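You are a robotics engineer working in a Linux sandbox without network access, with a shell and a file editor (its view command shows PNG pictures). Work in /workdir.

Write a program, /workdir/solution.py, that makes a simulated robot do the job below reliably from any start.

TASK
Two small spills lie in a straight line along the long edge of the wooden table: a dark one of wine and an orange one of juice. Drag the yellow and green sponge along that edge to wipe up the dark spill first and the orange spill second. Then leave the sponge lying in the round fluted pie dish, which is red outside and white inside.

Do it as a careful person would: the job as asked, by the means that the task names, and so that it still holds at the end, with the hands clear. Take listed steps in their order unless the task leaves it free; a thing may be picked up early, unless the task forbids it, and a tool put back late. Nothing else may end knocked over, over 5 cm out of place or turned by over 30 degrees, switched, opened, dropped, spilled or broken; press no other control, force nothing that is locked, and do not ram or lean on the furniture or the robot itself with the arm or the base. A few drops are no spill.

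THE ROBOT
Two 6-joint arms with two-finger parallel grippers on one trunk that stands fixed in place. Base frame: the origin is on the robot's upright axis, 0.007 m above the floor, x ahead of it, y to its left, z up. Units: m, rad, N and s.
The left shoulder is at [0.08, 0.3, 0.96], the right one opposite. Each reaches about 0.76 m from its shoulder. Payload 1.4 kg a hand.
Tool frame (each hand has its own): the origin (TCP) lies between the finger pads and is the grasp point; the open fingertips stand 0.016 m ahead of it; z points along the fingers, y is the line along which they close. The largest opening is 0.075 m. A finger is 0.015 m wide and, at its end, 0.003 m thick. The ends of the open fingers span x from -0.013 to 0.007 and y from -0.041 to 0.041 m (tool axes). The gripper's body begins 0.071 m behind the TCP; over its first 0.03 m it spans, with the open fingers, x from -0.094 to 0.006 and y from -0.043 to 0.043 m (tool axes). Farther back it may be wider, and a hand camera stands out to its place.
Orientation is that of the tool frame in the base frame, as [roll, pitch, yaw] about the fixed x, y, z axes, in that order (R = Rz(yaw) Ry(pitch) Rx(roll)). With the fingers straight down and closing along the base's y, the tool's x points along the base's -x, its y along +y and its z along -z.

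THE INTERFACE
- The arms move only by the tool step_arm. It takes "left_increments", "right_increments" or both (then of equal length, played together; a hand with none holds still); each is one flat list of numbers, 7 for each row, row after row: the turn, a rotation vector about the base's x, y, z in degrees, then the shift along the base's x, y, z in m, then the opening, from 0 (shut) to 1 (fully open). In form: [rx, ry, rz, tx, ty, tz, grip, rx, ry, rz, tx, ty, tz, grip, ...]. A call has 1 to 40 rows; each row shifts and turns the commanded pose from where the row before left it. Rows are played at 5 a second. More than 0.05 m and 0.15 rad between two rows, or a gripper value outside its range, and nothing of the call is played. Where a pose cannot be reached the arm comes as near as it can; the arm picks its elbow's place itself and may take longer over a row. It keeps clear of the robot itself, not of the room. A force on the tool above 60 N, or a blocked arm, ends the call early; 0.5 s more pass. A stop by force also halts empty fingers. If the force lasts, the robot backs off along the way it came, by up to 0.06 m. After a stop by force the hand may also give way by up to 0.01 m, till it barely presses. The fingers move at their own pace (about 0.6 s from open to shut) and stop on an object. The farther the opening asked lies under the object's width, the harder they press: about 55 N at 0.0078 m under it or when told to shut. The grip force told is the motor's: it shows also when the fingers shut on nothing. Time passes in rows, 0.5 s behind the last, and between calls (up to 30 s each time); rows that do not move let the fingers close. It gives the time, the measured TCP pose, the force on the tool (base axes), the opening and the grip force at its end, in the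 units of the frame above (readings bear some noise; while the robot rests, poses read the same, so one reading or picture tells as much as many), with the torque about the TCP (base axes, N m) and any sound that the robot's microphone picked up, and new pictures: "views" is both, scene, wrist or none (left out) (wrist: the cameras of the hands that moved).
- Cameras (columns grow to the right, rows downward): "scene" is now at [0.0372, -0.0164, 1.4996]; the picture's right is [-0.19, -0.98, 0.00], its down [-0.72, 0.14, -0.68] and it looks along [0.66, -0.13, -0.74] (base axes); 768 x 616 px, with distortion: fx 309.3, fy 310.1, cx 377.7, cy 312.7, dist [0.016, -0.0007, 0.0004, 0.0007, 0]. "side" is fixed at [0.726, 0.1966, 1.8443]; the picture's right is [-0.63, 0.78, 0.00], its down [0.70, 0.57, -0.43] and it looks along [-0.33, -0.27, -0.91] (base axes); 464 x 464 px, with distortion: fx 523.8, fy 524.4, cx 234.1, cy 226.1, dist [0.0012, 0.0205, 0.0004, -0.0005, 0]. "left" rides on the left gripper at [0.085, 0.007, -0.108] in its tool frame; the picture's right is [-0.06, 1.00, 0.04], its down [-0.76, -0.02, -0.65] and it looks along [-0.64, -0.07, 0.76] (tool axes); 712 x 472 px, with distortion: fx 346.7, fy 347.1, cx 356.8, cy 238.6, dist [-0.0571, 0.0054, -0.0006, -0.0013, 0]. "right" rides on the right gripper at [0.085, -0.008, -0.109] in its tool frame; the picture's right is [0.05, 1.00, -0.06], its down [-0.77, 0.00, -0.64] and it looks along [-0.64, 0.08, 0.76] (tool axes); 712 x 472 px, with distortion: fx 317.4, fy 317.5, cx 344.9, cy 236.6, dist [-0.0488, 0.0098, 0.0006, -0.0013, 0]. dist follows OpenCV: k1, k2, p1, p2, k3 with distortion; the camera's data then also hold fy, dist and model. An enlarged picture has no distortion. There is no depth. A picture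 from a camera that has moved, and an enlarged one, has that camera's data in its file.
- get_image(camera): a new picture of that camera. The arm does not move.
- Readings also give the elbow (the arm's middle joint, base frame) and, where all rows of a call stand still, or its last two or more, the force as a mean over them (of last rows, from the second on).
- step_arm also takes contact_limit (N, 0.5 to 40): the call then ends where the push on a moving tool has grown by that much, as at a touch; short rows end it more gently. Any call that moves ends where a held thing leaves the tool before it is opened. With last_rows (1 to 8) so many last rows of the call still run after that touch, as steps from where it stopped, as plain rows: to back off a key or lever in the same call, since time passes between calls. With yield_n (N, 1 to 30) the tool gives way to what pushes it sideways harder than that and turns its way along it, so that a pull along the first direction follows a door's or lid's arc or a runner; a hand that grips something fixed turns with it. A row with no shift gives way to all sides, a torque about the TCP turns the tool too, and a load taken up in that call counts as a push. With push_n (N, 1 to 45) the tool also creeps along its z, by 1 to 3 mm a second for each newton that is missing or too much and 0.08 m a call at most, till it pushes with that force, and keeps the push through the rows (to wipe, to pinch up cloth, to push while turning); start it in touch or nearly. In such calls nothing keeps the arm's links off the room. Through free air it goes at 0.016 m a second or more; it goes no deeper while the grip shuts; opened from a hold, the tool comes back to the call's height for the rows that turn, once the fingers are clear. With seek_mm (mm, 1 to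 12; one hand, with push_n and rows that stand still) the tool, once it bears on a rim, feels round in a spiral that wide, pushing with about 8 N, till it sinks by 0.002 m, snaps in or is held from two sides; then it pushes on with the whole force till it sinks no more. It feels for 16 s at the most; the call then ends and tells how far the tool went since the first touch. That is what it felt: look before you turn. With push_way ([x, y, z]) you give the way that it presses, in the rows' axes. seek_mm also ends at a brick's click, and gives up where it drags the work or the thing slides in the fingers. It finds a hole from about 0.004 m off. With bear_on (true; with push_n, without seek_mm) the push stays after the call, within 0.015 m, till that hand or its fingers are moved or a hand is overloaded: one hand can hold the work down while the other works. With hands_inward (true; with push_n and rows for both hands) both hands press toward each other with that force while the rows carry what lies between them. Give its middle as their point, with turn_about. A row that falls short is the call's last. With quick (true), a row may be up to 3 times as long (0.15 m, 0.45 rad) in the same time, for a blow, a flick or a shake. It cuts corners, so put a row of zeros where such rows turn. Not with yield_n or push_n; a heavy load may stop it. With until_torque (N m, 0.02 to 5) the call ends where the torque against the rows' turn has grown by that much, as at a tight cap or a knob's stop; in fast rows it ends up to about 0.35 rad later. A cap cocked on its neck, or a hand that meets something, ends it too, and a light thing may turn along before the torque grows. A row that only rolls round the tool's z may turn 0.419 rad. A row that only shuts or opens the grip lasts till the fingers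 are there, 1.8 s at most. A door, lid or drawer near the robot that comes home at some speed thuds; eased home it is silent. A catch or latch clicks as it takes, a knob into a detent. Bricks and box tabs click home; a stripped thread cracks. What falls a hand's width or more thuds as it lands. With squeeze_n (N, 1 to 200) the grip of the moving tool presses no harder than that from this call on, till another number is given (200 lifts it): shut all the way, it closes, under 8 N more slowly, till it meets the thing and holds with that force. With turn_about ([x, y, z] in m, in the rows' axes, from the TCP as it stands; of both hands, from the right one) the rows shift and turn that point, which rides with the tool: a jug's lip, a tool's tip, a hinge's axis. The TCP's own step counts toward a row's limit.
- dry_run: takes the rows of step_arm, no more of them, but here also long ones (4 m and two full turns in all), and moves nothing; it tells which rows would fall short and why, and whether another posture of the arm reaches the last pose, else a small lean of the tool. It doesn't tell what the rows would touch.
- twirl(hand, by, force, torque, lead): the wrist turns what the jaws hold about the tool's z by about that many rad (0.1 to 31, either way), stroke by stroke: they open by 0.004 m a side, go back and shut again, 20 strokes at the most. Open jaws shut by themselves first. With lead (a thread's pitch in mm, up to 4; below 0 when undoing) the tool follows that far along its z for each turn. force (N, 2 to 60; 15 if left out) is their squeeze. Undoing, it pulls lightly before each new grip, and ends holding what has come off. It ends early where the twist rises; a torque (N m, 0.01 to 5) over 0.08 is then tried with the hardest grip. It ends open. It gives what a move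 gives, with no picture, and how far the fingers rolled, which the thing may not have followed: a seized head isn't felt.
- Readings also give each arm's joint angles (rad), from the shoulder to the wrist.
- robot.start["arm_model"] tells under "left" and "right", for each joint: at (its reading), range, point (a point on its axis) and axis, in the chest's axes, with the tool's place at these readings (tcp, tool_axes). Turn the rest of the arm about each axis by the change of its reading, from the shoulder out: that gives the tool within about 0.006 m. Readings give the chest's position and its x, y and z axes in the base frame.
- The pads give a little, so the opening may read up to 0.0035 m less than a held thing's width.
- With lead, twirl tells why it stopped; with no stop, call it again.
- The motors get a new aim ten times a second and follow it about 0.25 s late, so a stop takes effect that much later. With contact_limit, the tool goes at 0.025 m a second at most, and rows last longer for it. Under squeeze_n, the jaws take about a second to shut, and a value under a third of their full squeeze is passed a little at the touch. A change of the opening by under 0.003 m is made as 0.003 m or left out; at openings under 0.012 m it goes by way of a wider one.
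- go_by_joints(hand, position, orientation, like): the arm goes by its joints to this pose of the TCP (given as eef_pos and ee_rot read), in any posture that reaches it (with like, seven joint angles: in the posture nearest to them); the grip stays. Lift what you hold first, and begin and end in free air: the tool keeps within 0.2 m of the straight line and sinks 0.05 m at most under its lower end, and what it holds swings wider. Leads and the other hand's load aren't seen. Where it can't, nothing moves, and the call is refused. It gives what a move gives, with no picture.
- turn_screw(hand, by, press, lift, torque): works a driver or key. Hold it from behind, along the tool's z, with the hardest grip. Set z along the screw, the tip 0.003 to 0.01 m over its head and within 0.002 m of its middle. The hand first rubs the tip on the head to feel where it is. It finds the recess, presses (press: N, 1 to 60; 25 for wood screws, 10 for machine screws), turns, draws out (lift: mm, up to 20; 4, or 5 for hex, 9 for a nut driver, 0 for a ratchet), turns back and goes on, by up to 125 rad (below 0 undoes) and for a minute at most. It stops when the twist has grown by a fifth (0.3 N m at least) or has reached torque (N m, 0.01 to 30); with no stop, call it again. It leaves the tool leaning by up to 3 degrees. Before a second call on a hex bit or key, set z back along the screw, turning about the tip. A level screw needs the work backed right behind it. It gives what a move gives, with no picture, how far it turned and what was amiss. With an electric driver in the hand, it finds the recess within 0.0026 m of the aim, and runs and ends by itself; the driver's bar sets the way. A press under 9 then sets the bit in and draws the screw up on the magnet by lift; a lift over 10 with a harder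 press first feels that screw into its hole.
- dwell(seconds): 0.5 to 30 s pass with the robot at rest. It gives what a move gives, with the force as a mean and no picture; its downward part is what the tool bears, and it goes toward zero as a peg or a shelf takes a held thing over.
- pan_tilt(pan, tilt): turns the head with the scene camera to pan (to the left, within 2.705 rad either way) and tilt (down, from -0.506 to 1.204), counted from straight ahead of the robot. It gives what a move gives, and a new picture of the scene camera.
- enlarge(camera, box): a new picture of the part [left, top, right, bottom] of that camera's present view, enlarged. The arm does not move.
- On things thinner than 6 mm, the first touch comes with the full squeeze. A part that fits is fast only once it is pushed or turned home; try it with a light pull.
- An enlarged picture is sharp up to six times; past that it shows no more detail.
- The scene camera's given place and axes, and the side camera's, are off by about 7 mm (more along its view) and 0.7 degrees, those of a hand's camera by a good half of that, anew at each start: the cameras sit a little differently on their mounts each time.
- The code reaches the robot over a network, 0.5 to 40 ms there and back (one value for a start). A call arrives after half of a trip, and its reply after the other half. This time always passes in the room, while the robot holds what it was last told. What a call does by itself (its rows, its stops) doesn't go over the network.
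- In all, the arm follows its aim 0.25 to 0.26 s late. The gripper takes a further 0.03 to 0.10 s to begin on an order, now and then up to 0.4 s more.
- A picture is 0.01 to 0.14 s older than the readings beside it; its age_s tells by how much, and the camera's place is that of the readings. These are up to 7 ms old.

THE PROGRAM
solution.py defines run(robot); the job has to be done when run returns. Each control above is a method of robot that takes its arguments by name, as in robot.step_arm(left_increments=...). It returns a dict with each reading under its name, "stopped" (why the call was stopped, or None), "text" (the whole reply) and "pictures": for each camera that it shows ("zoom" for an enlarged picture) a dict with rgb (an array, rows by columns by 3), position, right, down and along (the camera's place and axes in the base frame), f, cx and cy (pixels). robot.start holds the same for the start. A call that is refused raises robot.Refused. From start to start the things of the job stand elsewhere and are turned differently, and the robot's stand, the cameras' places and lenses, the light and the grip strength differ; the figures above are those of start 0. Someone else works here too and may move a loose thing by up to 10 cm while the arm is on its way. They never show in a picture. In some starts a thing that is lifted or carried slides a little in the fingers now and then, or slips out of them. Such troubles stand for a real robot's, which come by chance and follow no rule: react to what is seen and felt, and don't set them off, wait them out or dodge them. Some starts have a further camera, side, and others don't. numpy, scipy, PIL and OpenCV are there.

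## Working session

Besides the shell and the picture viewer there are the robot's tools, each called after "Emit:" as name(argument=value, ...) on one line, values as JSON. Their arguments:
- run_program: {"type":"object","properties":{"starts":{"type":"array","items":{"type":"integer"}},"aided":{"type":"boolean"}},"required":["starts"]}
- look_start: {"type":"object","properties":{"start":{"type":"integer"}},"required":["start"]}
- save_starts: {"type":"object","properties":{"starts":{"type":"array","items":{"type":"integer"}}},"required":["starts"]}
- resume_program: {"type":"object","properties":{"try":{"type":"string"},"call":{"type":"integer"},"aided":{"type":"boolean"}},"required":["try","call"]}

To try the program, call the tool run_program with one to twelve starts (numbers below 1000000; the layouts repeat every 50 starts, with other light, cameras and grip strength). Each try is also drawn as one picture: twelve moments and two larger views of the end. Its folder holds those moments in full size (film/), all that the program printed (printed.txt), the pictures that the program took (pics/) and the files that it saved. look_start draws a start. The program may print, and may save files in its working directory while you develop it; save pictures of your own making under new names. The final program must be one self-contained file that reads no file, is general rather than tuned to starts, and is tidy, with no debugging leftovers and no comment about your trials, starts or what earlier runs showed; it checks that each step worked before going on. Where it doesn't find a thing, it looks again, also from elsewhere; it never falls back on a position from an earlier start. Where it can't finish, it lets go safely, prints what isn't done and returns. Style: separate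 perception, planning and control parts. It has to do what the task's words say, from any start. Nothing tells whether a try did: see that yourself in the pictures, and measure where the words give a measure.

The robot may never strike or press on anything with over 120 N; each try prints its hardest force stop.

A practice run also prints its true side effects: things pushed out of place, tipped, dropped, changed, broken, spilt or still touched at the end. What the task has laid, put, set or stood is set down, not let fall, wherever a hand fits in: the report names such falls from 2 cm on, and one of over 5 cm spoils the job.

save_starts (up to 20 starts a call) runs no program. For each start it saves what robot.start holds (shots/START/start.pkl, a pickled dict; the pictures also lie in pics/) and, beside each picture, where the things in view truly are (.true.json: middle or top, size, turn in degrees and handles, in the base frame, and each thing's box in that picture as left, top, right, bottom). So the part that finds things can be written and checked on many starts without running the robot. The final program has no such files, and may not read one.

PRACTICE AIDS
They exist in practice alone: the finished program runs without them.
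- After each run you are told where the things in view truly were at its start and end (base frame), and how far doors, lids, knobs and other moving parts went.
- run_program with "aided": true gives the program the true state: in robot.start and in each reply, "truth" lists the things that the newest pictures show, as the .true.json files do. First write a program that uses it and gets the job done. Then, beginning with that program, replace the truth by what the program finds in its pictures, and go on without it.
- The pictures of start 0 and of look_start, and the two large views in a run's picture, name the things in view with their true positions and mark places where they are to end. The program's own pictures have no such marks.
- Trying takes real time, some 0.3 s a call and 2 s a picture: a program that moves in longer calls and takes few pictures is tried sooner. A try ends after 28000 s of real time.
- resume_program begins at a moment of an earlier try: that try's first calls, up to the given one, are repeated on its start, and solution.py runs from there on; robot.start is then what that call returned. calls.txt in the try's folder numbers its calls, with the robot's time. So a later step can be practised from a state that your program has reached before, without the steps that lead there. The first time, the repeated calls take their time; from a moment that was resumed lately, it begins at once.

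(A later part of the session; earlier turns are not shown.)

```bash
    sponges = lying(place_of(held) + steps, scene.height + CARRY, yaw_of(held) + steps[:, 2])
    tools = sponges @ grip.tool
    costs = space.arm_cost(grip.arm, tools, GRIP_WIDTH) + space.sponge_cost(sponges, scene.spills) + 4 * travel(tool, tools)
    for choice in cheapest(costs + BLOCKED * (space.sight_gap(grip.arm, tools, area.centre) < area.half.max() + 0.04), 3):
        route = space.route(grip.arm, tool, tools[choice], GRIP_WIDTH, grip)
        if route is not None:
            return route
    return None
E
python - <<'E'
s=open('/workdir/src/d_ctrl.py').read()
b=s.index('# ======================================================================================\n# The job')
s=s[:b].replace('BRISK, STEADY, SLOW = 0.035, 0.022, 0.012   # m a row','''BRISK, STEADY, SLOW, CREEP = 0.035, 0.022, 0.012, 0.007   # m a row
SET_FORCE, DRAG_FORCE, WIPE_FORCE = 2.0, 2.7, 4.5        # N
SPONGE_FRICTION = 0.8''').rstrip()+'''

    def slide(self, arm, tools, force, pace):
        """Press the sponge on the table at the first pose, and pull it through the others."""
        commands = [pressing(arm, tools[0], -force * UP)]
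        for start, end in zip(tools, tools[1:]):
            way = place_of(end) - place_of(start)
            push = force * (SPONGE_FRICTION * way / length(way) - UP)
            commands += [pressing(arm, tool, push) for tool in (start, *between(start, end, 1 + int(length(way) / 0.06)))]
        self.move(arm, commands + [pressing(arm, tools[-1], -force / 2 * UP)], pace, rest=1)


# ======================================================================================
# The job
# ======================================================================================

MOST_STEPS, MOST_SETBACKS = 50, 12


class Job:
    def __init__(self, robot):
        self.rig = Rig(robot)
        self.eyes = Eyes(self.rig)
        self.scene = self.eyes.scene
        self.grips = list_grips(self.rig.arms)
        self.hold = None       # the Grip or Pin of the hand that is away from its rest
        self.carrying = False

    def run(self):
        for arm in self.rig.arms:
            self.rig.move(arm, first_way_to_rest(arm, self.rig.pose(arm)), BRISK)
        setbacks, step = 0, self.advance
        for _ in range(MOST_STEPS):
            try:
                if step():
                    print("The sponge lies in the pie dish.")
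                    return
                step = self.advance
            except (Setback, self.rig.robot.Refused) as setback:
                print(f"Setback: {setback}.")
                setbacks, step = setbacks + 1, self.withdraw
                if setbacks == MOST_SETBACKS:
                    break
        self.give_up()

    def advance(self):
        """Do the next step; returns whether the whole job is seen to be done."""
        scene = self.scene
        if self.carrying:
            move = Planner(scene, self.grips).proceed(self.hold, self.rig.aim(self.hold.arm))
        else:
            self.eyes.survey()
            if not scene.spills and scene.dish.holds(scene.sponge):
                return True
            move = Planner(scene, self.grips).begin()
        steps = {"take": self.take, "wipe": self.wipe, "place": self.place, "set aside": self.set_aside,
                 "drag": self.drag, "drag over": self.drag}
        steps[move.purpose](move)
        return False

    def calibrate(self, expected, tolerance):
        """Tie the hand's readings to the map by where its camera sees the sponge; returns the sponge's pose."""
        seen = self.eyes.measure_sponge(self.hold.arm, expected)
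        if seen is None or travel(expected, seen) > tolerance:
            raise Setback("the hand's camera does not show the sponge where it was")
        self.hold.arm.error += place_of(seen) - place_of(expected)
        return frame(place_of(expected), axes_of(seen))

    def approach(self, move):
        """Bring the hand just above the sponge, looking twice on the way; returns the tool's pose at the sponge."""
        rig, hold, arm = self.rig, move.hold, move.hold.arm
        self.hold = hold
        rig.move(arm, move.route, BRISK, rest=2)
        if sponge_has_moved(self.eyes.glance(), move.sponges[0]):
            raise Setback("the sponge has been moved")
        sponge = self.calibrate(move.sponges[0], 0.075)
        space = Workspace(self.scene)
        route = space.route(arm, rig.aim(arm), hold.backed_off(sponge @ hold.tool), hold.opening)
        if route is None or space.handling_cost(hold, move.sponges).max() >= BLOCKED:
            raise Setback("the hand has no room at the sponge")
        rig.opening[arm] = hold.opening
        rig.move(arm, route, STEADY)
        rig.settle_at(arm, hold.backed_off(sponge @ hold.tool, 0.6), SLOW)
        return self.calibrate(sponge, 0.025) @ hold.tool

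    def take(self, move):
        rig, arm, tool = self.rig, move.hold.arm, self.approach(move)
        rig.settle_at(arm, move.hold.backed_off(tool, 0.45), SLOW)
        if length(rig.settle_at(arm, tool, SLOW)) > 0.008:
            move.hold.cost += 1.0
            raise Setback("the fingers did not get down beside the sponge")
        self.carrying = True
        rig.set_opening(arm, GRIP_WIDTH)
        self.carry([shifted(tool, CARRY * UP)], SLOW)

    def drag(self, move):
        tool = self.approach(move)
        if move.purpose == "drag over":
            self.scene.spills[0].wipes += 1
        self.rig.slide(move.hold.arm, shifted(tool, place_of(move.sponges) - place_of(move.sponges[0])), DRAG_FORCE, CREEP)
        self.withdraw()

    def carry(self, route, pace=STEADY):
        self.rig.move(self.hold.arm, route, pace)
        if not self.rig.grips(self.hold.arm):
            raise Setback("the sponge is not between the fingers")

    def wipe(self, move):
        spill, tools = self.scene.spills[0], move.sponges @ self.hold.tool
        self.carry(move.route)
        spill.wipes += 1
        self.rig.slide(self.hold.arm, tools, WIPE_FORCE, SLOW)
        self.carry([shifted(tools[-1], CARRY * UP)], SLOW)
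        route = way_out_of_sight(self.scene, self.hold, self.rig.aim(self.hold.arm))
        if route is not None:
            self.carry(route)
        if route is None or not self.eyes.update_spills(self.eyes.glance()):
            self.withdraw()

    def place(self, move):
        centre = self.scene.dish.centre
        self.carry(move.route)
        self.eyes.glance()
        if length(self.scene.dish.centre - centre) < 0.012:
            self.withdraw(move.sponges[-1])

    def set_aside(self, move):
        self.carry(move.route)
        self.withdraw(move.sponges[-1])

    def withdraw(self, sponge=None):
        """Set the sponge down, in the given pose or where it is, let go, and return to rest."""
        rig, hold, scene = self.rig, self.hold, self.scene
        if hold is None:
            return
        arm, carrying, self.carrying = hold.arm, self.carrying, False
        if carrying and rig.grips(arm):
            if sponge is None:
                held = hold.sponge_at(rig.pose(arm))
                sponge = lying(place_of(held), scene.height + DISH_FLOOR * scene.dish.holds(held), yaw_of(held))
            rig.move(arm, [pressing(arm, sponge @ hold.tool, -SET_FORCE * UP)], SLOW, rest=1)
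        if rig.opening[arm] == GRIP_WIDTH:
            rig.set_opening(arm, FULL_OPENING)
        if place_of(rig.pose(arm))[2] < scene.height + SPONGE[2] + CARRY:
            rig.move(arm, [shifted(rig.pose(arm), 0.005 * UP), hold.backed_off(rig.pose(arm), 1.2)], SLOW)
        route = Workspace(scene, caution=0.015).route(arm, rig.aim(arm), rest_pose(arm), rig.opening[arm])
        if route is None:
            raise Setback("the hand has no free way back")
        rig.move(arm, route, BRISK)
        rig.opening[arm], self.hold = FULL_OPENING, None

    def give_up(self):
        try:
            self.withdraw()
        except (Setback, self.rig.robot.Refused) as setback:
            print(f"Setback: {setback}.")
        spills = [spill.name for spill in self.scene.spills] if self.scene.spills is not None else ["wine", "juice"]
        print("Not done:", ", ".join([f"wiping up the {name} spill" for name in spills] + ["leaving the sponge in the pie dish"]))


def run(robot):
    Job(robot).run()
'''
open('/workdir/src/d_ctrl.py','w').write(s)
s=open('/workdir/src/a_model.py').read().replace("class Scene:\n","class Scene:\n    eye: np.ndarray = None   # the head camera's place\n"); open('/workdir/src/a_model.py','w').write(s)
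s=open('/workdir/src/b_perc.py').read().replace("                scene.table = find_table(self.overview, scene.height)","                scene.eye, scene.table = self.overview.position, find_table(self.overview, scene.height)"); open('/workdir/src/b_perc.py','w').write(s)
s=open('/workdir/dev/common.py').read()
a=s.index('def hs(h)'); b=s.index('def ps(p)')
HS='''def hs(m):
    h=m.hold; T=h.tool if isinstance(h,Grip) else m.sponges[0]@h.tool
    z=T[:3,2]; lean=np.degrees(np.arccos(-z[2])); az=np.degrees(np.arctan2(z[1],z[0]))
    if isinstance(h,Grip): return f"{h.arm.name[0].upper()}grip{lean*np.sign(z[0]+1e-9):.0f}/{abs(T[0,3])*1000:.0f}"
    r=tool_axes(az,lean).T@T[:3,:3]
    return f"{h.arm.name[0].upper()}pin({az:.0f},{lean:.0f},{np.degrees(np.arctan2(r[1,0],r[0,0])):.0f})"
'''
open('/workdir/dev/common.py','w').write(s[:a]+HS+s[b:])
open('/workdir/dev/trace.py','w').write('''

# ---------------- dev only ----------------
'''+HS+'''def run(robot):
    import sys, pickle, time, traceback
    out = sys.stdout
    sys.stdout = open('log.txt', 'w', buffering=1)
    np.set_printoptions(linewidth=200, suppress=True, precision=3)
    brief = []
    def ps(p): return 'None' if p is None else f"({p[0,3]:.3f},{p[1,3]:.3f},{p[2,3]:.3f},{np.degrees(yaw_of(p))%180:.0f})"
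    first = {}
    def ts(r):
        o = ''
        for s in r.get('truth', []):
            if s['name']=='sponge':
                c=np.array(s['corners']);e=[c[1]-c[0]+c[2]-c[3],c[2]-c[1]+c[3]-c[0]];L=[np.linalg.norm(x[:2]) for x in e];k=int(np.argmax(L))
                o += f"truth {s['centre']} {np.degrees(np.arctan2(e[k][1],e[k][0]))%180:.0f} top {s['top_z']} "
            elif s['name'] in ('pie dish', 'wine glass'):
                old = first.setdefault(s['name'], [])
                if not any(length(np.array(s['centre']) - c) < 0.002 for c in old): old.append(np.array(s['centre'])); o += f"NEW {s['name']} {s['centre']} "
        return o
    shots = []
    class R:
        start = robot.start; Refused = robot.Refused
        def __getattr__(s, name):
            def f(**k):
                r = getattr(robot, name)(**k)
                if r.get('stopped'): print('    STOPPED', r['stopped'])
                if 'sound' in r['text'] or 'hear' in r['text']: print('    SOUND', [l for l in r['text'].split('\\n') if 'sound' in l or 'hear' in l])
                if r.get('pictures'):
                    print(f'  pic{len(shots)}', name, k.get('camera'), ts(r))
                    shots.append(dict(name=name, pictures=r['pictures'], truth=r.get('truth'), reply={a: b for a, b in job.rig.reply.items() if a != 'pictures'}, errors=[a.error.copy() for a in job.rig.arms],
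                        scene=pickle.loads(pickle.dumps(__import__('dataclasses').asdict(job.scene)))))
                return r
            return f
    job = Job(R())
    def wrap(cls, name, before=None, after=None):
        old = getattr(cls, name)
        def f(*a, **k):
            if before: before(*a, **k)
            r = old(*a, **k)
            if after: after(r, *a, **k)
            return r
        setattr(cls, name, f)
    def moved(r, s, arm, *a, **k):
        d, w = difference(s.aim(arm), s.pose(arm)); q = s.reply; hand = arm.name
        print(f"    t={q['t']:.1f} {hand} at {place_of(s.pose(arm))} err {(d*1000).round()} rot {np.degrees(w).round(1)} F {q[hand+'_force']} w {q[hand+'_grip_width']} {q[hand+'_grip_force']}")
    wrap(Rig, 'move', None, moved)
    def mv(m, *a):
        print(m.purpose, hs(m), *[ps(p) for p in m.sponges], 'via', *[ps(p) for p in m.route])
        brief.append({'take': hs(m), 'drag': hs(m), 'drag over': hs(m)}.get(m.purpose, m.purpose.split()[-1]) + (':' + job.scene.spills[0].name if m.purpose in ('wipe', 'drag over') else ''))
    for n in ('begin', 'proceed'): wrap(Planner, n, None, mv)
    def ms(r, s, h, e):
        shots[-1]['expected'] = e
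        print('  measured', ps(r), 'expected', ps(e), 'error so far', h.error)
    wrap(Eyes, 'measure_sponge', None, ms)
    def sp(c): return ' '.join(f"{p.name} {p.area.centre} wet {(p.wet.centre*1000).round()} {(p.wet.half*1000).round()}" for p in c.spills)
    def sv(r, s, *a):
        c = s.scene; print('  scene sponge', ps(c.sponge), 'dish', c.dish.centre, round(c.dish.radius, 3), 'glasses', *c.glasses, sp(c))
    wrap(Eyes, 'survey', None, sv); wrap(Eyes, 'glance', None, sv)
    wrap(Eyes, 'update_spills', None, lambda r, s, p: print('  spill visible', r, sp(s.scene)))
    wrap(Setback, '__init__', lambda s, t: brief.append('[' + t[:70] + ']'))
    wrap(Job, 'give_up', lambda s, *a: brief.append('GIVE UP'))
    try:
        job.run()
    except Exception:
        print(traceback.format_exc()); brief.append('CRASH ' + traceback.format_exc()[-400:])
    for s in shots:
        for p in s['pictures'].values(): p.pop('rgb')
    pickle.dump(shots, open('shots.pkl', 'wb'))
    print(' '.join(brief)); sys.stdout = out; print(' '.join(brief))
''')
E
cat > dev/p1.py <<'E'
from common import *
for n,d in dataset([int(a) for a in sys.argv[1:]]):
    t=truth(d); J=Job(FakeRobot(d)); t0=time.time(); J.eyes.survey(); sc=J.scene
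    for arm in J.rig.arms: arm.error+=at_height(t['sponge'][0],t['z'])-place_of(sc.sponge)
    o=f'{n} g{len(sc.glasses)} '; hold=None; k=0
    try:
      for k in range(16):
        P=Planner(sc,J.grips)
        m=P.begin() if hold is None else P.proceed(hold,tool)
        h=m.hold; c=P.space.arm_cost(h.arm,m.sponges@h.tool,GRIP_WIDTH if m.purpose=='wipe' else h.opening).max()
        if hold is None and P.space.route(h.arm,m.route[-1],h.backed_off(m.sponges[0]@h.tool),h.opening) is None: o+=' NOROUTE'
        if m.purpose=='take': hold=h; tool=shifted(m.sponges[0]@h.tool,CARRY*UP); o+=f'| {hs(m)} {c:.1f}'
        elif m.purpose.startswith('drag'):
            sc.sponge=m.sponges[-1]; o+=f'| {hs(m)} {m.purpose}{ps(sc.sponge)} {c:.1f} '
            if m.purpose=='drag over': sc.spills.pop(0)
        elif m.purpose=='wipe':
            tool=shifted(m.sponges[-1]@h.tool,CARRY*UP); sp=sc.spills[0]
            r=way_out_of_sight(sc,h,tool)
            o+=f" wipe(y{np.degrees(yaw_of(m.sponges[0])-sp.area.yaw)%180:.0f} {sp.area.to_local(place_of(m.sponges[0]))[0]:.2f}) {c:.1f}"; sc.spills.pop(0)
            if r is None: hold=None; sc.sponge=m.sponges[-1]; o+=' letgo '
            else: tool=r[-1]
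        elif m.purpose=='set aside': hold=None; sc.sponge=m.sponges[0]; o+=f' aside{ps(sc.sponge)} {c:.1f} '
        else:
            s=m.sponges[-1]; o+=f' place off{length(place_of(s)[:2]-sc.dish.centre):.2f} tilt{np.degrees(np.arccos(s[2,2])):.0f} {c:.1f}'; break
    except Setback as e: o+=' !!! '+str(e)
    print(o.replace(',0.900',''),f'[{(time.time()-t0)/(k+1):.1f}s]',flush=True)
E
(OMP_NUM_THREADS=1 python dev/p1.py 6 12 24 30 31 57 1 4 > /tmp/o1 2>&1 & OMP_NUM_THREADS=1 python dev/p1.py 56 74 80 81 58 17 9 15 28 > /tmp/o2 2>&1; wait; cat /tmp/o1 /tmp/o2)
```

```text
1 g2 | Rgrip42/0 0.3 wipe(y105 -0.16) 0.0 aside(0.450,0.062,15) 0.0 | Lgrip42/0 0.0 wipe(y105 -0.16) 0.0 place off0.04 tilt0 0.1 [1.8s]
4 g2 | Rpin(0,62,88) drag(0.521,-0.058,161) 0.8 | Lgrip42/20 0.1 wipe(y45 -0.08) 0.0 wipe(y60 -0.16) 0.0 place off0.00 tilt0 0.1 [1.6s]
6 g2 | Rpin(60,68,88) drag over(0.652,-0.076,174) 0.8 | Rpin(45,45,-70) drag over(0.652,-0.231,174) 0.8 | Rgrip42/20 0.1 place off0.02 tilt0 0.1 [1.8s]
12 g2 | Lgrip42/0 0.0 aside(0.634,0.093,0) 0.6 | Rpin(30,54,70) drag over(0.660,-0.054,0) 0.7 | Rpin(45,45,-70) drag over(0.663,-0.213,0) 0.1 | Rgrip35/20 0.2 place off0.01 tilt0 0.1 [1.9s]
24 g3 | Lgrip42/0 0.0 aside(0.620,0.096,0) 0.2 | Rpin(30,54,70) drag over(0.652,-0.081,0) 1.4 | Rpin(-15,45,70) drag over(0.661,-0.234,0) 0.6 | Rgrip42/20 0.4 place off0.00 tilt0 0.8 [1.9s]
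30 g2 | Lgrip-15/0 0.4 aside(0.383,0.098,90) 0.3 | Lgrip42/0 0.0 aside(0.644,0.211,0) 0.1 | Lpin(-15,45,88) drag over(0.682,0.055,0) 1.1 | Lpin(-45,73,-88) drag over(0.696,-0.097,0) 4.8 | Rpin(45,45,-88) drag(0.625,0.089,0) 4.2 | Lgrip42/0 1.1 place off0.03 tilt0 0.1 [2.0s]
31 g2 | Lgrip25/0 0.1 aside(0.439,0.190,-30) 0.0 | Lgrip42/20 0.0 wipe(y90 -0.08) 0.3 aside(0.353,0.149,30) 0.0 | Rgrip42/0 0.0 aside(0.552,-0.250,-15) 0.1 | Rgrip42/0 0.1 aside(0.552,-0.250,-15) 0.1 | Rgrip42/0 0.1 aside(0.552,-0.250,-15) 0.1 | Rgrip42/0 0.1 aside(0.552,-0.250,-15) 0.1 | Rgrip42/0 0.1 aside(0.552,-0.250,-15) 0.1 | Rgrip42/0 0.1 [2.0s]
57 g2 | Rpin(-0,54,88) drag(0.580,-0.058,23) 0.1 | Rgrip42/0 0.1 wipe(y120 -0.16) 0.0 aside(0.519,-0.031,-15) 0.1 | Lgrip42/20 0.0 wipe(y60 -0.16) 0.1 place off0.04 tilt12 1.1 [1.4s]
9 g2 | Lpin(-45,68,88) drag(0.456,0.046,101) 2.4 | Lgrip42/0 0.0 wipe(y30 -0.16) 0.1 wipe(y30 -0.16) 0.0 place off0.03 tilt0 0.0 [1.7s]
15 g2 | Rpin(-15,68,88) drag(0.523,-0.066,108) 1.8 | Lgrip42/20 0.2 wipe(y30 -0.16) 0.1 wipe(y45 -0.16) 0.0 place off0.02 tilt0 0.2 [1.5s]
17 g2 | Rpin(-30,73,88) drag(0.717,-0.046,94) 5.2 | Rpin(0,62,88) drag(0.479,-0.088,94) 1.5 | Lgrip42/20 0.1 wipe(y30 -0.16) 0.1 wipe(y30 -0.16) 0.0 place off0.02 tilt0 0.1 [1.5s]
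28 g2 | Rpin(-15,62,-70) drag(0.492,-0.054,173) 0.8 | Lgrip42/20 0.0 wipe(y45 -0.16) 0.2 wipe(y45 -0.16) 0.0 place off0.01 tilt0 0.2 [1.6s]
56 g2 | Rpin(60,68,88) drag over(0.655,-0.070,174) 1.1 | Rpin(45,45,-70) drag over(0.650,-0.227,174) 0.8 | Rgrip35/20 0.2 place off0.02 tilt0 0.0 [1.9s]
58 g2 | Rpin(30,54,88) drag(0.515,-0.275,116) 0.0 | Rgrip42/0 0.0 wipe(y105 -0.16) 0.1 aside(0.538,-0.036,-15) 0.1 | Lgrip35/20 0.2 wipe(y60 -0.08) 0.3 place off0.05 tilt24 3.2 [1.2s]
74 g2 | Lgrip42/0 0.0 aside(0.629,0.088,0) 0.2 | Rpin(60,54,-70) drag over(0.661,-0.088,0) 0.4 | Rpin(-15,45,70) drag over(0.670,-0.243,0) 0.6 | Rgrip42/20 0.5 place off0.00 tilt0 0.1 [1.9s]
80 g2 | Lgrip-15/0 0.6 aside(0.395,0.098,90) 0.3 | Lgrip35/0 0.6 aside(0.626,0.209,0) 0.4 | Lpin(-15,45,88) drag over(0.670,0.050,0) 1.0 | Lpin(-45,68,-88) drag over(0.683,-0.099,0) 3.7 | Rpin(45,45,-88) drag(0.606,0.087,0) 4.3 | Lgrip42/0 0.7 place off0.03 tilt0 0.0 [1.8s]
81 g2 | Lgrip25/0 0.1 aside(0.467,0.181,-30) 0.0 | Lgrip42/20 0.0 wipe(y90 -0.08) 0.7 aside(0.410,0.145,30) 0.0 | Rgrip42/0 0.0 aside(0.576,-0.259,-15) 0.1 | Rgrip42/0 0.1 aside(0.576,-0.259,-15) 0.1 | Rgrip42/0 0.1 aside(0.576,-0.259,-15) 0.1 | Rgrip42/0 0.1 aside(0.576,-0.259,-15) 0.1 | Rgrip42/0 0.1 aside(0.576,-0.259,-15) 0.1 | Rgrip42/0 0.1 [2.0s]
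```

```bash
cd /workdir && ls && wc -l src/*.py dev/*.py && cat src/a_model.py
```

```text
data
dev
m.png
m2.png
pics
runs
shots
solution.py
src
src_old
start0
   259 src/a_model.py
   466 src/b_perc.py
   413 src/c_plan.py
   238 src/d_ctrl.py
     8 dev/cache.py
    38 dev/common.py
     8 dev/exp0.py
    32 dev/exp1.py
    35 dev/exp2.py
    25 dev/h1.py
    20 dev/h2.py
    17 dev/h3.py
    26 dev/h4.py
    33 dev/kin.py
    10 dev/l1.py
    47 dev/lib0.py
    12 dev/mont.py
    26 dev/p1.py
    13 dev/p2.py
    17 dev/p3.py
    14 dev/p4.py
    28 dev/t1.py
    32 dev/t10.py
    27 dev/t11.py
    17 dev/t12.py
    23 dev/t13.py
    23 dev/t14.py
    13 dev/t15.py
     6 dev/t16.py
    17 dev/t2.py
    13 dev/t3.py
     5 dev/t4.py
    16 dev/t5.py
    10 dev/t6.py
    12 dev/t7.py
    13 dev/t8.py
    10 dev/t9.py
    77 dev/trace.py
  2099 total
"""Wipe up the wine spill, then the juice spill, and leave the sponge in the pie dish.

The head camera maps the table, and a hand camera guides each hand onto the sponge. The sponge
is carried between the fingers; where it is too far away for that, it is dragged under the shut
fingertips. To change hands or holds, it is set down on the table.

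Parts: models, perception, planning, control, and the job that joins them. Poses are 4 x 4
matrices in the base frame; most functions take whole arrays of them. The sponge's frame lies in
the middle of its underside, with x along its length.
"""
import re
from dataclasses import dataclass, field, replace
from itertools import product

import cv2
import numpy as np
from scipy import ndimage, optimize
from scipy.spatial import ConvexHull
from scipy.spatial.transform import Rotation

# ======================================================================================
# Models
# ======================================================================================

UP = np.array([0.0, 0.0, 1.0])
WORKTOP_HEIGHT = 0.90                      # first guess only; a hand camera measures it
SPONGE = np.array([0.094, 0.064, 0.031])   # length, width, height
SCOURER = 0.008                            # thickness of the green layer
DISH_HEIGHT, DISH_FLOOR, DISH_WALL = 0.046, 0.008, 0.028
GLASS_RADIUS, GLASS_HEIGHT, WINE_LEVEL = 0.040, 0.105, 0.022

SHOULDER, UPPER_ARM, FOREARM, WRIST_LINK, ELBOW_CRANK = 0.02, 0.264, 0.2522, 0.074, 0.24
WRIST_IN_TOOL = np.array([-0.0442, 0.0, -0.1662])
CAMERA_IN_TOOL = np.array([0.085, 0.0, -0.108])
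FINGERTIP, FULL_OPENING = 0.016, 0.075
# Joints: swing, shoulder, elbow, wrist pitch, wrist yaw, roll.
JOINT_LOW = np.array([-1.45, -0.90, 0.24, -1.536, -1.536, -2.059])
JOINT_HIGH = np.array([1.45, 2.059, 2.75, 1.536, 1.536, 2.059])
JOINT_STIFFNESS = np.array([80.0, 80.0, 80.0, 10.0, 10.0, 10.0])


class Setback(Exception):
    """A step did not work; the job looks again and plans anew."""


def length(vectors):
    return np.sqrt(np.einsum("...i,...i", vectors, vectors))


def heading(angle):
    """Level unit vectors that point along the given angles."""
    angle = np.asarray(angle, float)
    return np.stack([np.cos(angle), np.sin(angle), np.zeros_like(angle)], -1)


def compass(count):
    return np.arange(count) * 2 * np.pi / count


def at_height(points, height):
    points = np.asarray(points, float)[..., :2]
    return np.concatenate([points, np.broadcast_to(height, points.shape[:-1])[..., None]], -1)


def turn(axis, angle):
    """Rotation matrices about a coordinate axis, one for each angle."""
    angle = np.asarray(angle, float)
    i, j = {"x": (1, 2), "y": (2, 0), "z": (0, 1)}[axis]
    matrix = np.tile(np.eye(3), angle.shape + (1, 1))
    matrix[..., i, i] = matrix[..., j, j] = np.cos(angle)
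    matrix[..., j, i] = np.sin(angle)
    matrix[..., i, j] = -np.sin(angle)
    return matrix


def frame(position, axes):
    pose = np.tile(np.eye(4), np.broadcast_shapes(np.shape(position)[:-1], axes.shape[:-2]) + (1, 1))
    pose[..., :3, 3], pose[..., :3, :3] = position, axes
    return pose


def place_of(pose):
    return pose[..., :3, 3]


def axes_of(pose):
    return pose[..., :3, :3]


def yaw_of(pose):
    return np.arctan2(pose[..., 1, 0], pose[..., 0, 0])


def shifted(pose, shift):
    return frame(place_of(pose) + shift, axes_of(pose))


def lying(centre, height, yaw):
    return frame(at_height(centre, height), turn("z", yaw))


def carried(pose, points):
    """Points (n, 3) of a pose's own frame, in the base frame."""
    return place_of(pose)[..., None, :] + points @ np.swapaxes(axes_of(pose), -1, -2)


def difference(start, end):
    """The shift and the rotation vector that lead from one pose to another."""
    shift, change = place_of(end) - place_of(start), axes_of(end) @ np.swapaxes(axes_of(start), -1, -2)
    return shift, Rotation.from_matrix(change.reshape(-1, 3, 3)).as_rotvec().reshape(shift.shape)


def travel(start, end):
    """How far the hand has to go between two poses, with turns counted in."""
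    shift, spin = difference(start, end)
    return np.hypot(length(shift), 0.15 * length(spin))


def between(start, end, count):
    """So many evenly spaced poses after the start, up to the end."""
    shift, spin = (part[..., None, :] * np.linspace(1 / count, 1, count)[:, None] for part in difference(start, end))
    change = Rotation.from_rotvec(spin.reshape(-1, 3)).as_matrix().reshape(spin.shape + (3,))
    return frame(place_of(start)[..., None, :] + shift, change @ axes_of(start)[..., None, :, :])


def tool_axes(azimuth, lean, roll=0.0):
    """Fingers down, leaning towards the azimuth, then rolled about their own length (degrees)."""
    return turn("z", np.radians(azimuth)) @ turn("y", np.radians(180 - lean)) @ turn("z", np.radians(roll))


def hand_spheres(opening):
    """Spheres (x, y, z, radius in the tool frame) that outline fingers, body and camera."""
    spheres = [(-0.044, 0, -0.115, 0.032), (-0.044, 0, -0.145, 0.032), (-0.078, 0, -0.105, 0.02),
               (0.093, 0, -0.120, 0.019)]
    spheres += [(x, 0, -0.121, 0.008) for x in (0.0, 0.03, 0.06)]
    for side in (-1, 1):
        spheres += [(x, side * 0.032, -0.084, 0.014) for x in (-0.004, -0.044, -0.083)]
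        finger = ((0.005, 0.014, 0.002), (-0.008, 0.014, 0.002), (0.003, -0.012, 0.005), (-0.028, -0.012, 0.005),
                  (0.0, -0.036, 0.009), (-0.05, -0.036, 0.009), (-0.004, -0.062, 0.013),
                  (-0.044, -0.062, 0.013), (-0.082, -0.066, 0.013))
        spheres += [(x, side * (opening / 2 + radius), z, radius) for x, z, radius in finger]
    return np.array(spheres)


class Arm:
    """The kinematics of one arm, placed in the head camera's map."""

    def __init__(self, name, side):
        self.name, self.side = name, side
        self.error = np.zeros(3)   # where the hand reads, less where it is in the map

    @property
    def base(self):
        return np.array([0.06, 0.3 * self.side, 0.96]) - self.error

    def chain(self, joints):
        """Shoulder, elbow, wrist pitch joint, wrist centre, and the tool's pose."""
        swing, shoulder, elbow, pitch, yaw, roll = np.moveaxis(joints, -1, 0)
        out = heading(swing)
        points = [self.base + SHOULDER * out]
        slope = shoulder + elbow + pitch
        for size, angle in ((UPPER_ARM, shoulder), (FOREARM, shoulder + elbow - ELBOW_CRANK), (WRIST_LINK, slope)):
            points.append(points[-1] + size * (np.sin(angle)[..., None] * out + np.cos(angle)[..., None] * UP))
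        axes = turn("z", swing) @ turn("y", slope) @ turn("x", -yaw) @ turn("z", roll)
        return (*points, frame(points[-1] - axes @ WRIST_IN_TOOL, axes))

    def tool(self, joints):
        return self.chain(joints)[-1]

    def solve(self, tool):
        """Joint angles for tool poses, and the reach (m) that each pose leaves to spare."""
        wrist = place_of(tool) + axes_of(tool) @ WRIST_IN_TOOL - self.base
        swing = np.arctan2(wrist[..., 1], wrist[..., 0])
        local = turn("z", -swing) @ axes_of(tool)
        slope = np.arctan2(local[..., 0, 2], local[..., 2, 2]) % (2 * np.pi)
        yaw = np.arcsin(np.clip(local[..., 1, 2], -1, 1))
        local = turn("y", -slope) @ local
        roll = np.arctan2(-local[..., 0, 1], local[..., 0, 0])
        out = length(wrist[..., :2]) - SHOULDER - WRIST_LINK * np.sin(slope)
        rise = wrist[..., 2] - WRIST_LINK * np.cos(slope)
        span = np.hypot(out, rise)
        bend = np.arccos(np.clip((span ** 2 - UPPER_ARM ** 2 - FOREARM ** 2) / (2 * UPPER_ARM * FOREARM), -1, 1))
        shoulder = np.arctan2(out, rise) - np.arctan2(FOREARM * np.sin(bend), UPPER_ARM + FOREARM * np.cos(bend))
        elbow = bend + ELBOW_CRANK
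        joints = np.stack([swing, shoulder, elbow, slope - shoulder - elbow, yaw, roll], -1)
        play = np.minimum(joints - JOINT_LOW, JOINT_HIGH - joints)
        play[..., 2] = JOINT_HIGH[2] - elbow
        return joints, np.minimum(UPPER_ARM + FOREARM - span, 0.15 * play.min(-1))

    def spheres(self, joints, opening):
        """Centres (..., n, 3) and radii (n) of spheres that outline hand, wrist and forearm."""
        _, elbow, pitch, wrist, tool = self.chain(joints)
        motor = np.cross(wrist - pitch, heading(joints[..., 0] + np.pi / 2)) / WRIST_LINK
        links = [wrist, wrist + 0.055 * motor, (wrist + pitch) / 2]
        links += [pitch + share * (elbow - pitch) for share in np.linspace(0, 1, 6)]
        spheres = hand_spheres(opening)
        return (np.concatenate([carried(tool, spheres[:, :3]), np.stack(links, -2)], -2),
                np.r_[spheres[:, 3], [0.04] * len(links)])


def sponge_points(bottom=0.0, margin=0.0):
    """The corners of the sponge's rounded block from a height upward, in its own frame."""
    rounding = 0.007
    ways = heading(compass(12) + np.pi / 12)[:, :2]
    rim = np.sign(ways) * (SPONGE[:2] / 2 - rounding) + (rounding + margin) * ways
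    return np.r_[at_height(rim, bottom), at_height(rim, SPONGE[2])]


@dataclass
class Rectangle:
    centre: np.ndarray
    yaw: float           # of the long sides
    half: np.ndarray     # half length, half width

    def to_local(self, points):
        return (points[..., :2] - self.centre) @ turn("z", self.yaw)[:2, :2]

    def to_base(self, local):
        return self.centre + local @ turn("z", self.yaw)[:2, :2].T

    def inside(self, points):
        """How far the points lie inside the outline."""
        depth = self.half - np.abs(self.to_local(points))
        return np.minimum(depth[..., 0], depth[..., 1])

    def grown(self, margin):
        return replace(self, half=self.half + margin)

    def corners(self, height):
        return at_height(self.to_base(self.half * np.array([[1, 1], [-1, 1], [-1, -1], [1, -1]])), height)


@dataclass
class Dish:
    centre: np.ndarray
    radius: float

    def holds(self, sponge):
        return length(place_of(sponge)[:2] - self.centre) < self.radius - DISH_WALL - SPONGE[1] / 3


@dataclass
class Spill:
    name: str
    area: Rectangle      # as first seen; its x runs along the table's edge, from wine to juice
    colour: np.ndarray   # its departure from the wood
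    wet: Rectangle       # what is left of it, in the area's own frame
    wipes: int = 0


@dataclass
class Scene:
    eye: np.ndarray = None   # the head camera's place
    table: Rectangle = None
    height: float = WORKTOP_HEIGHT
    dish: Dish = None
    sponge: np.ndarray = None
    glasses: list = field(default_factory=list)
    spills: list = None  # those still to be wiped, in their order
```

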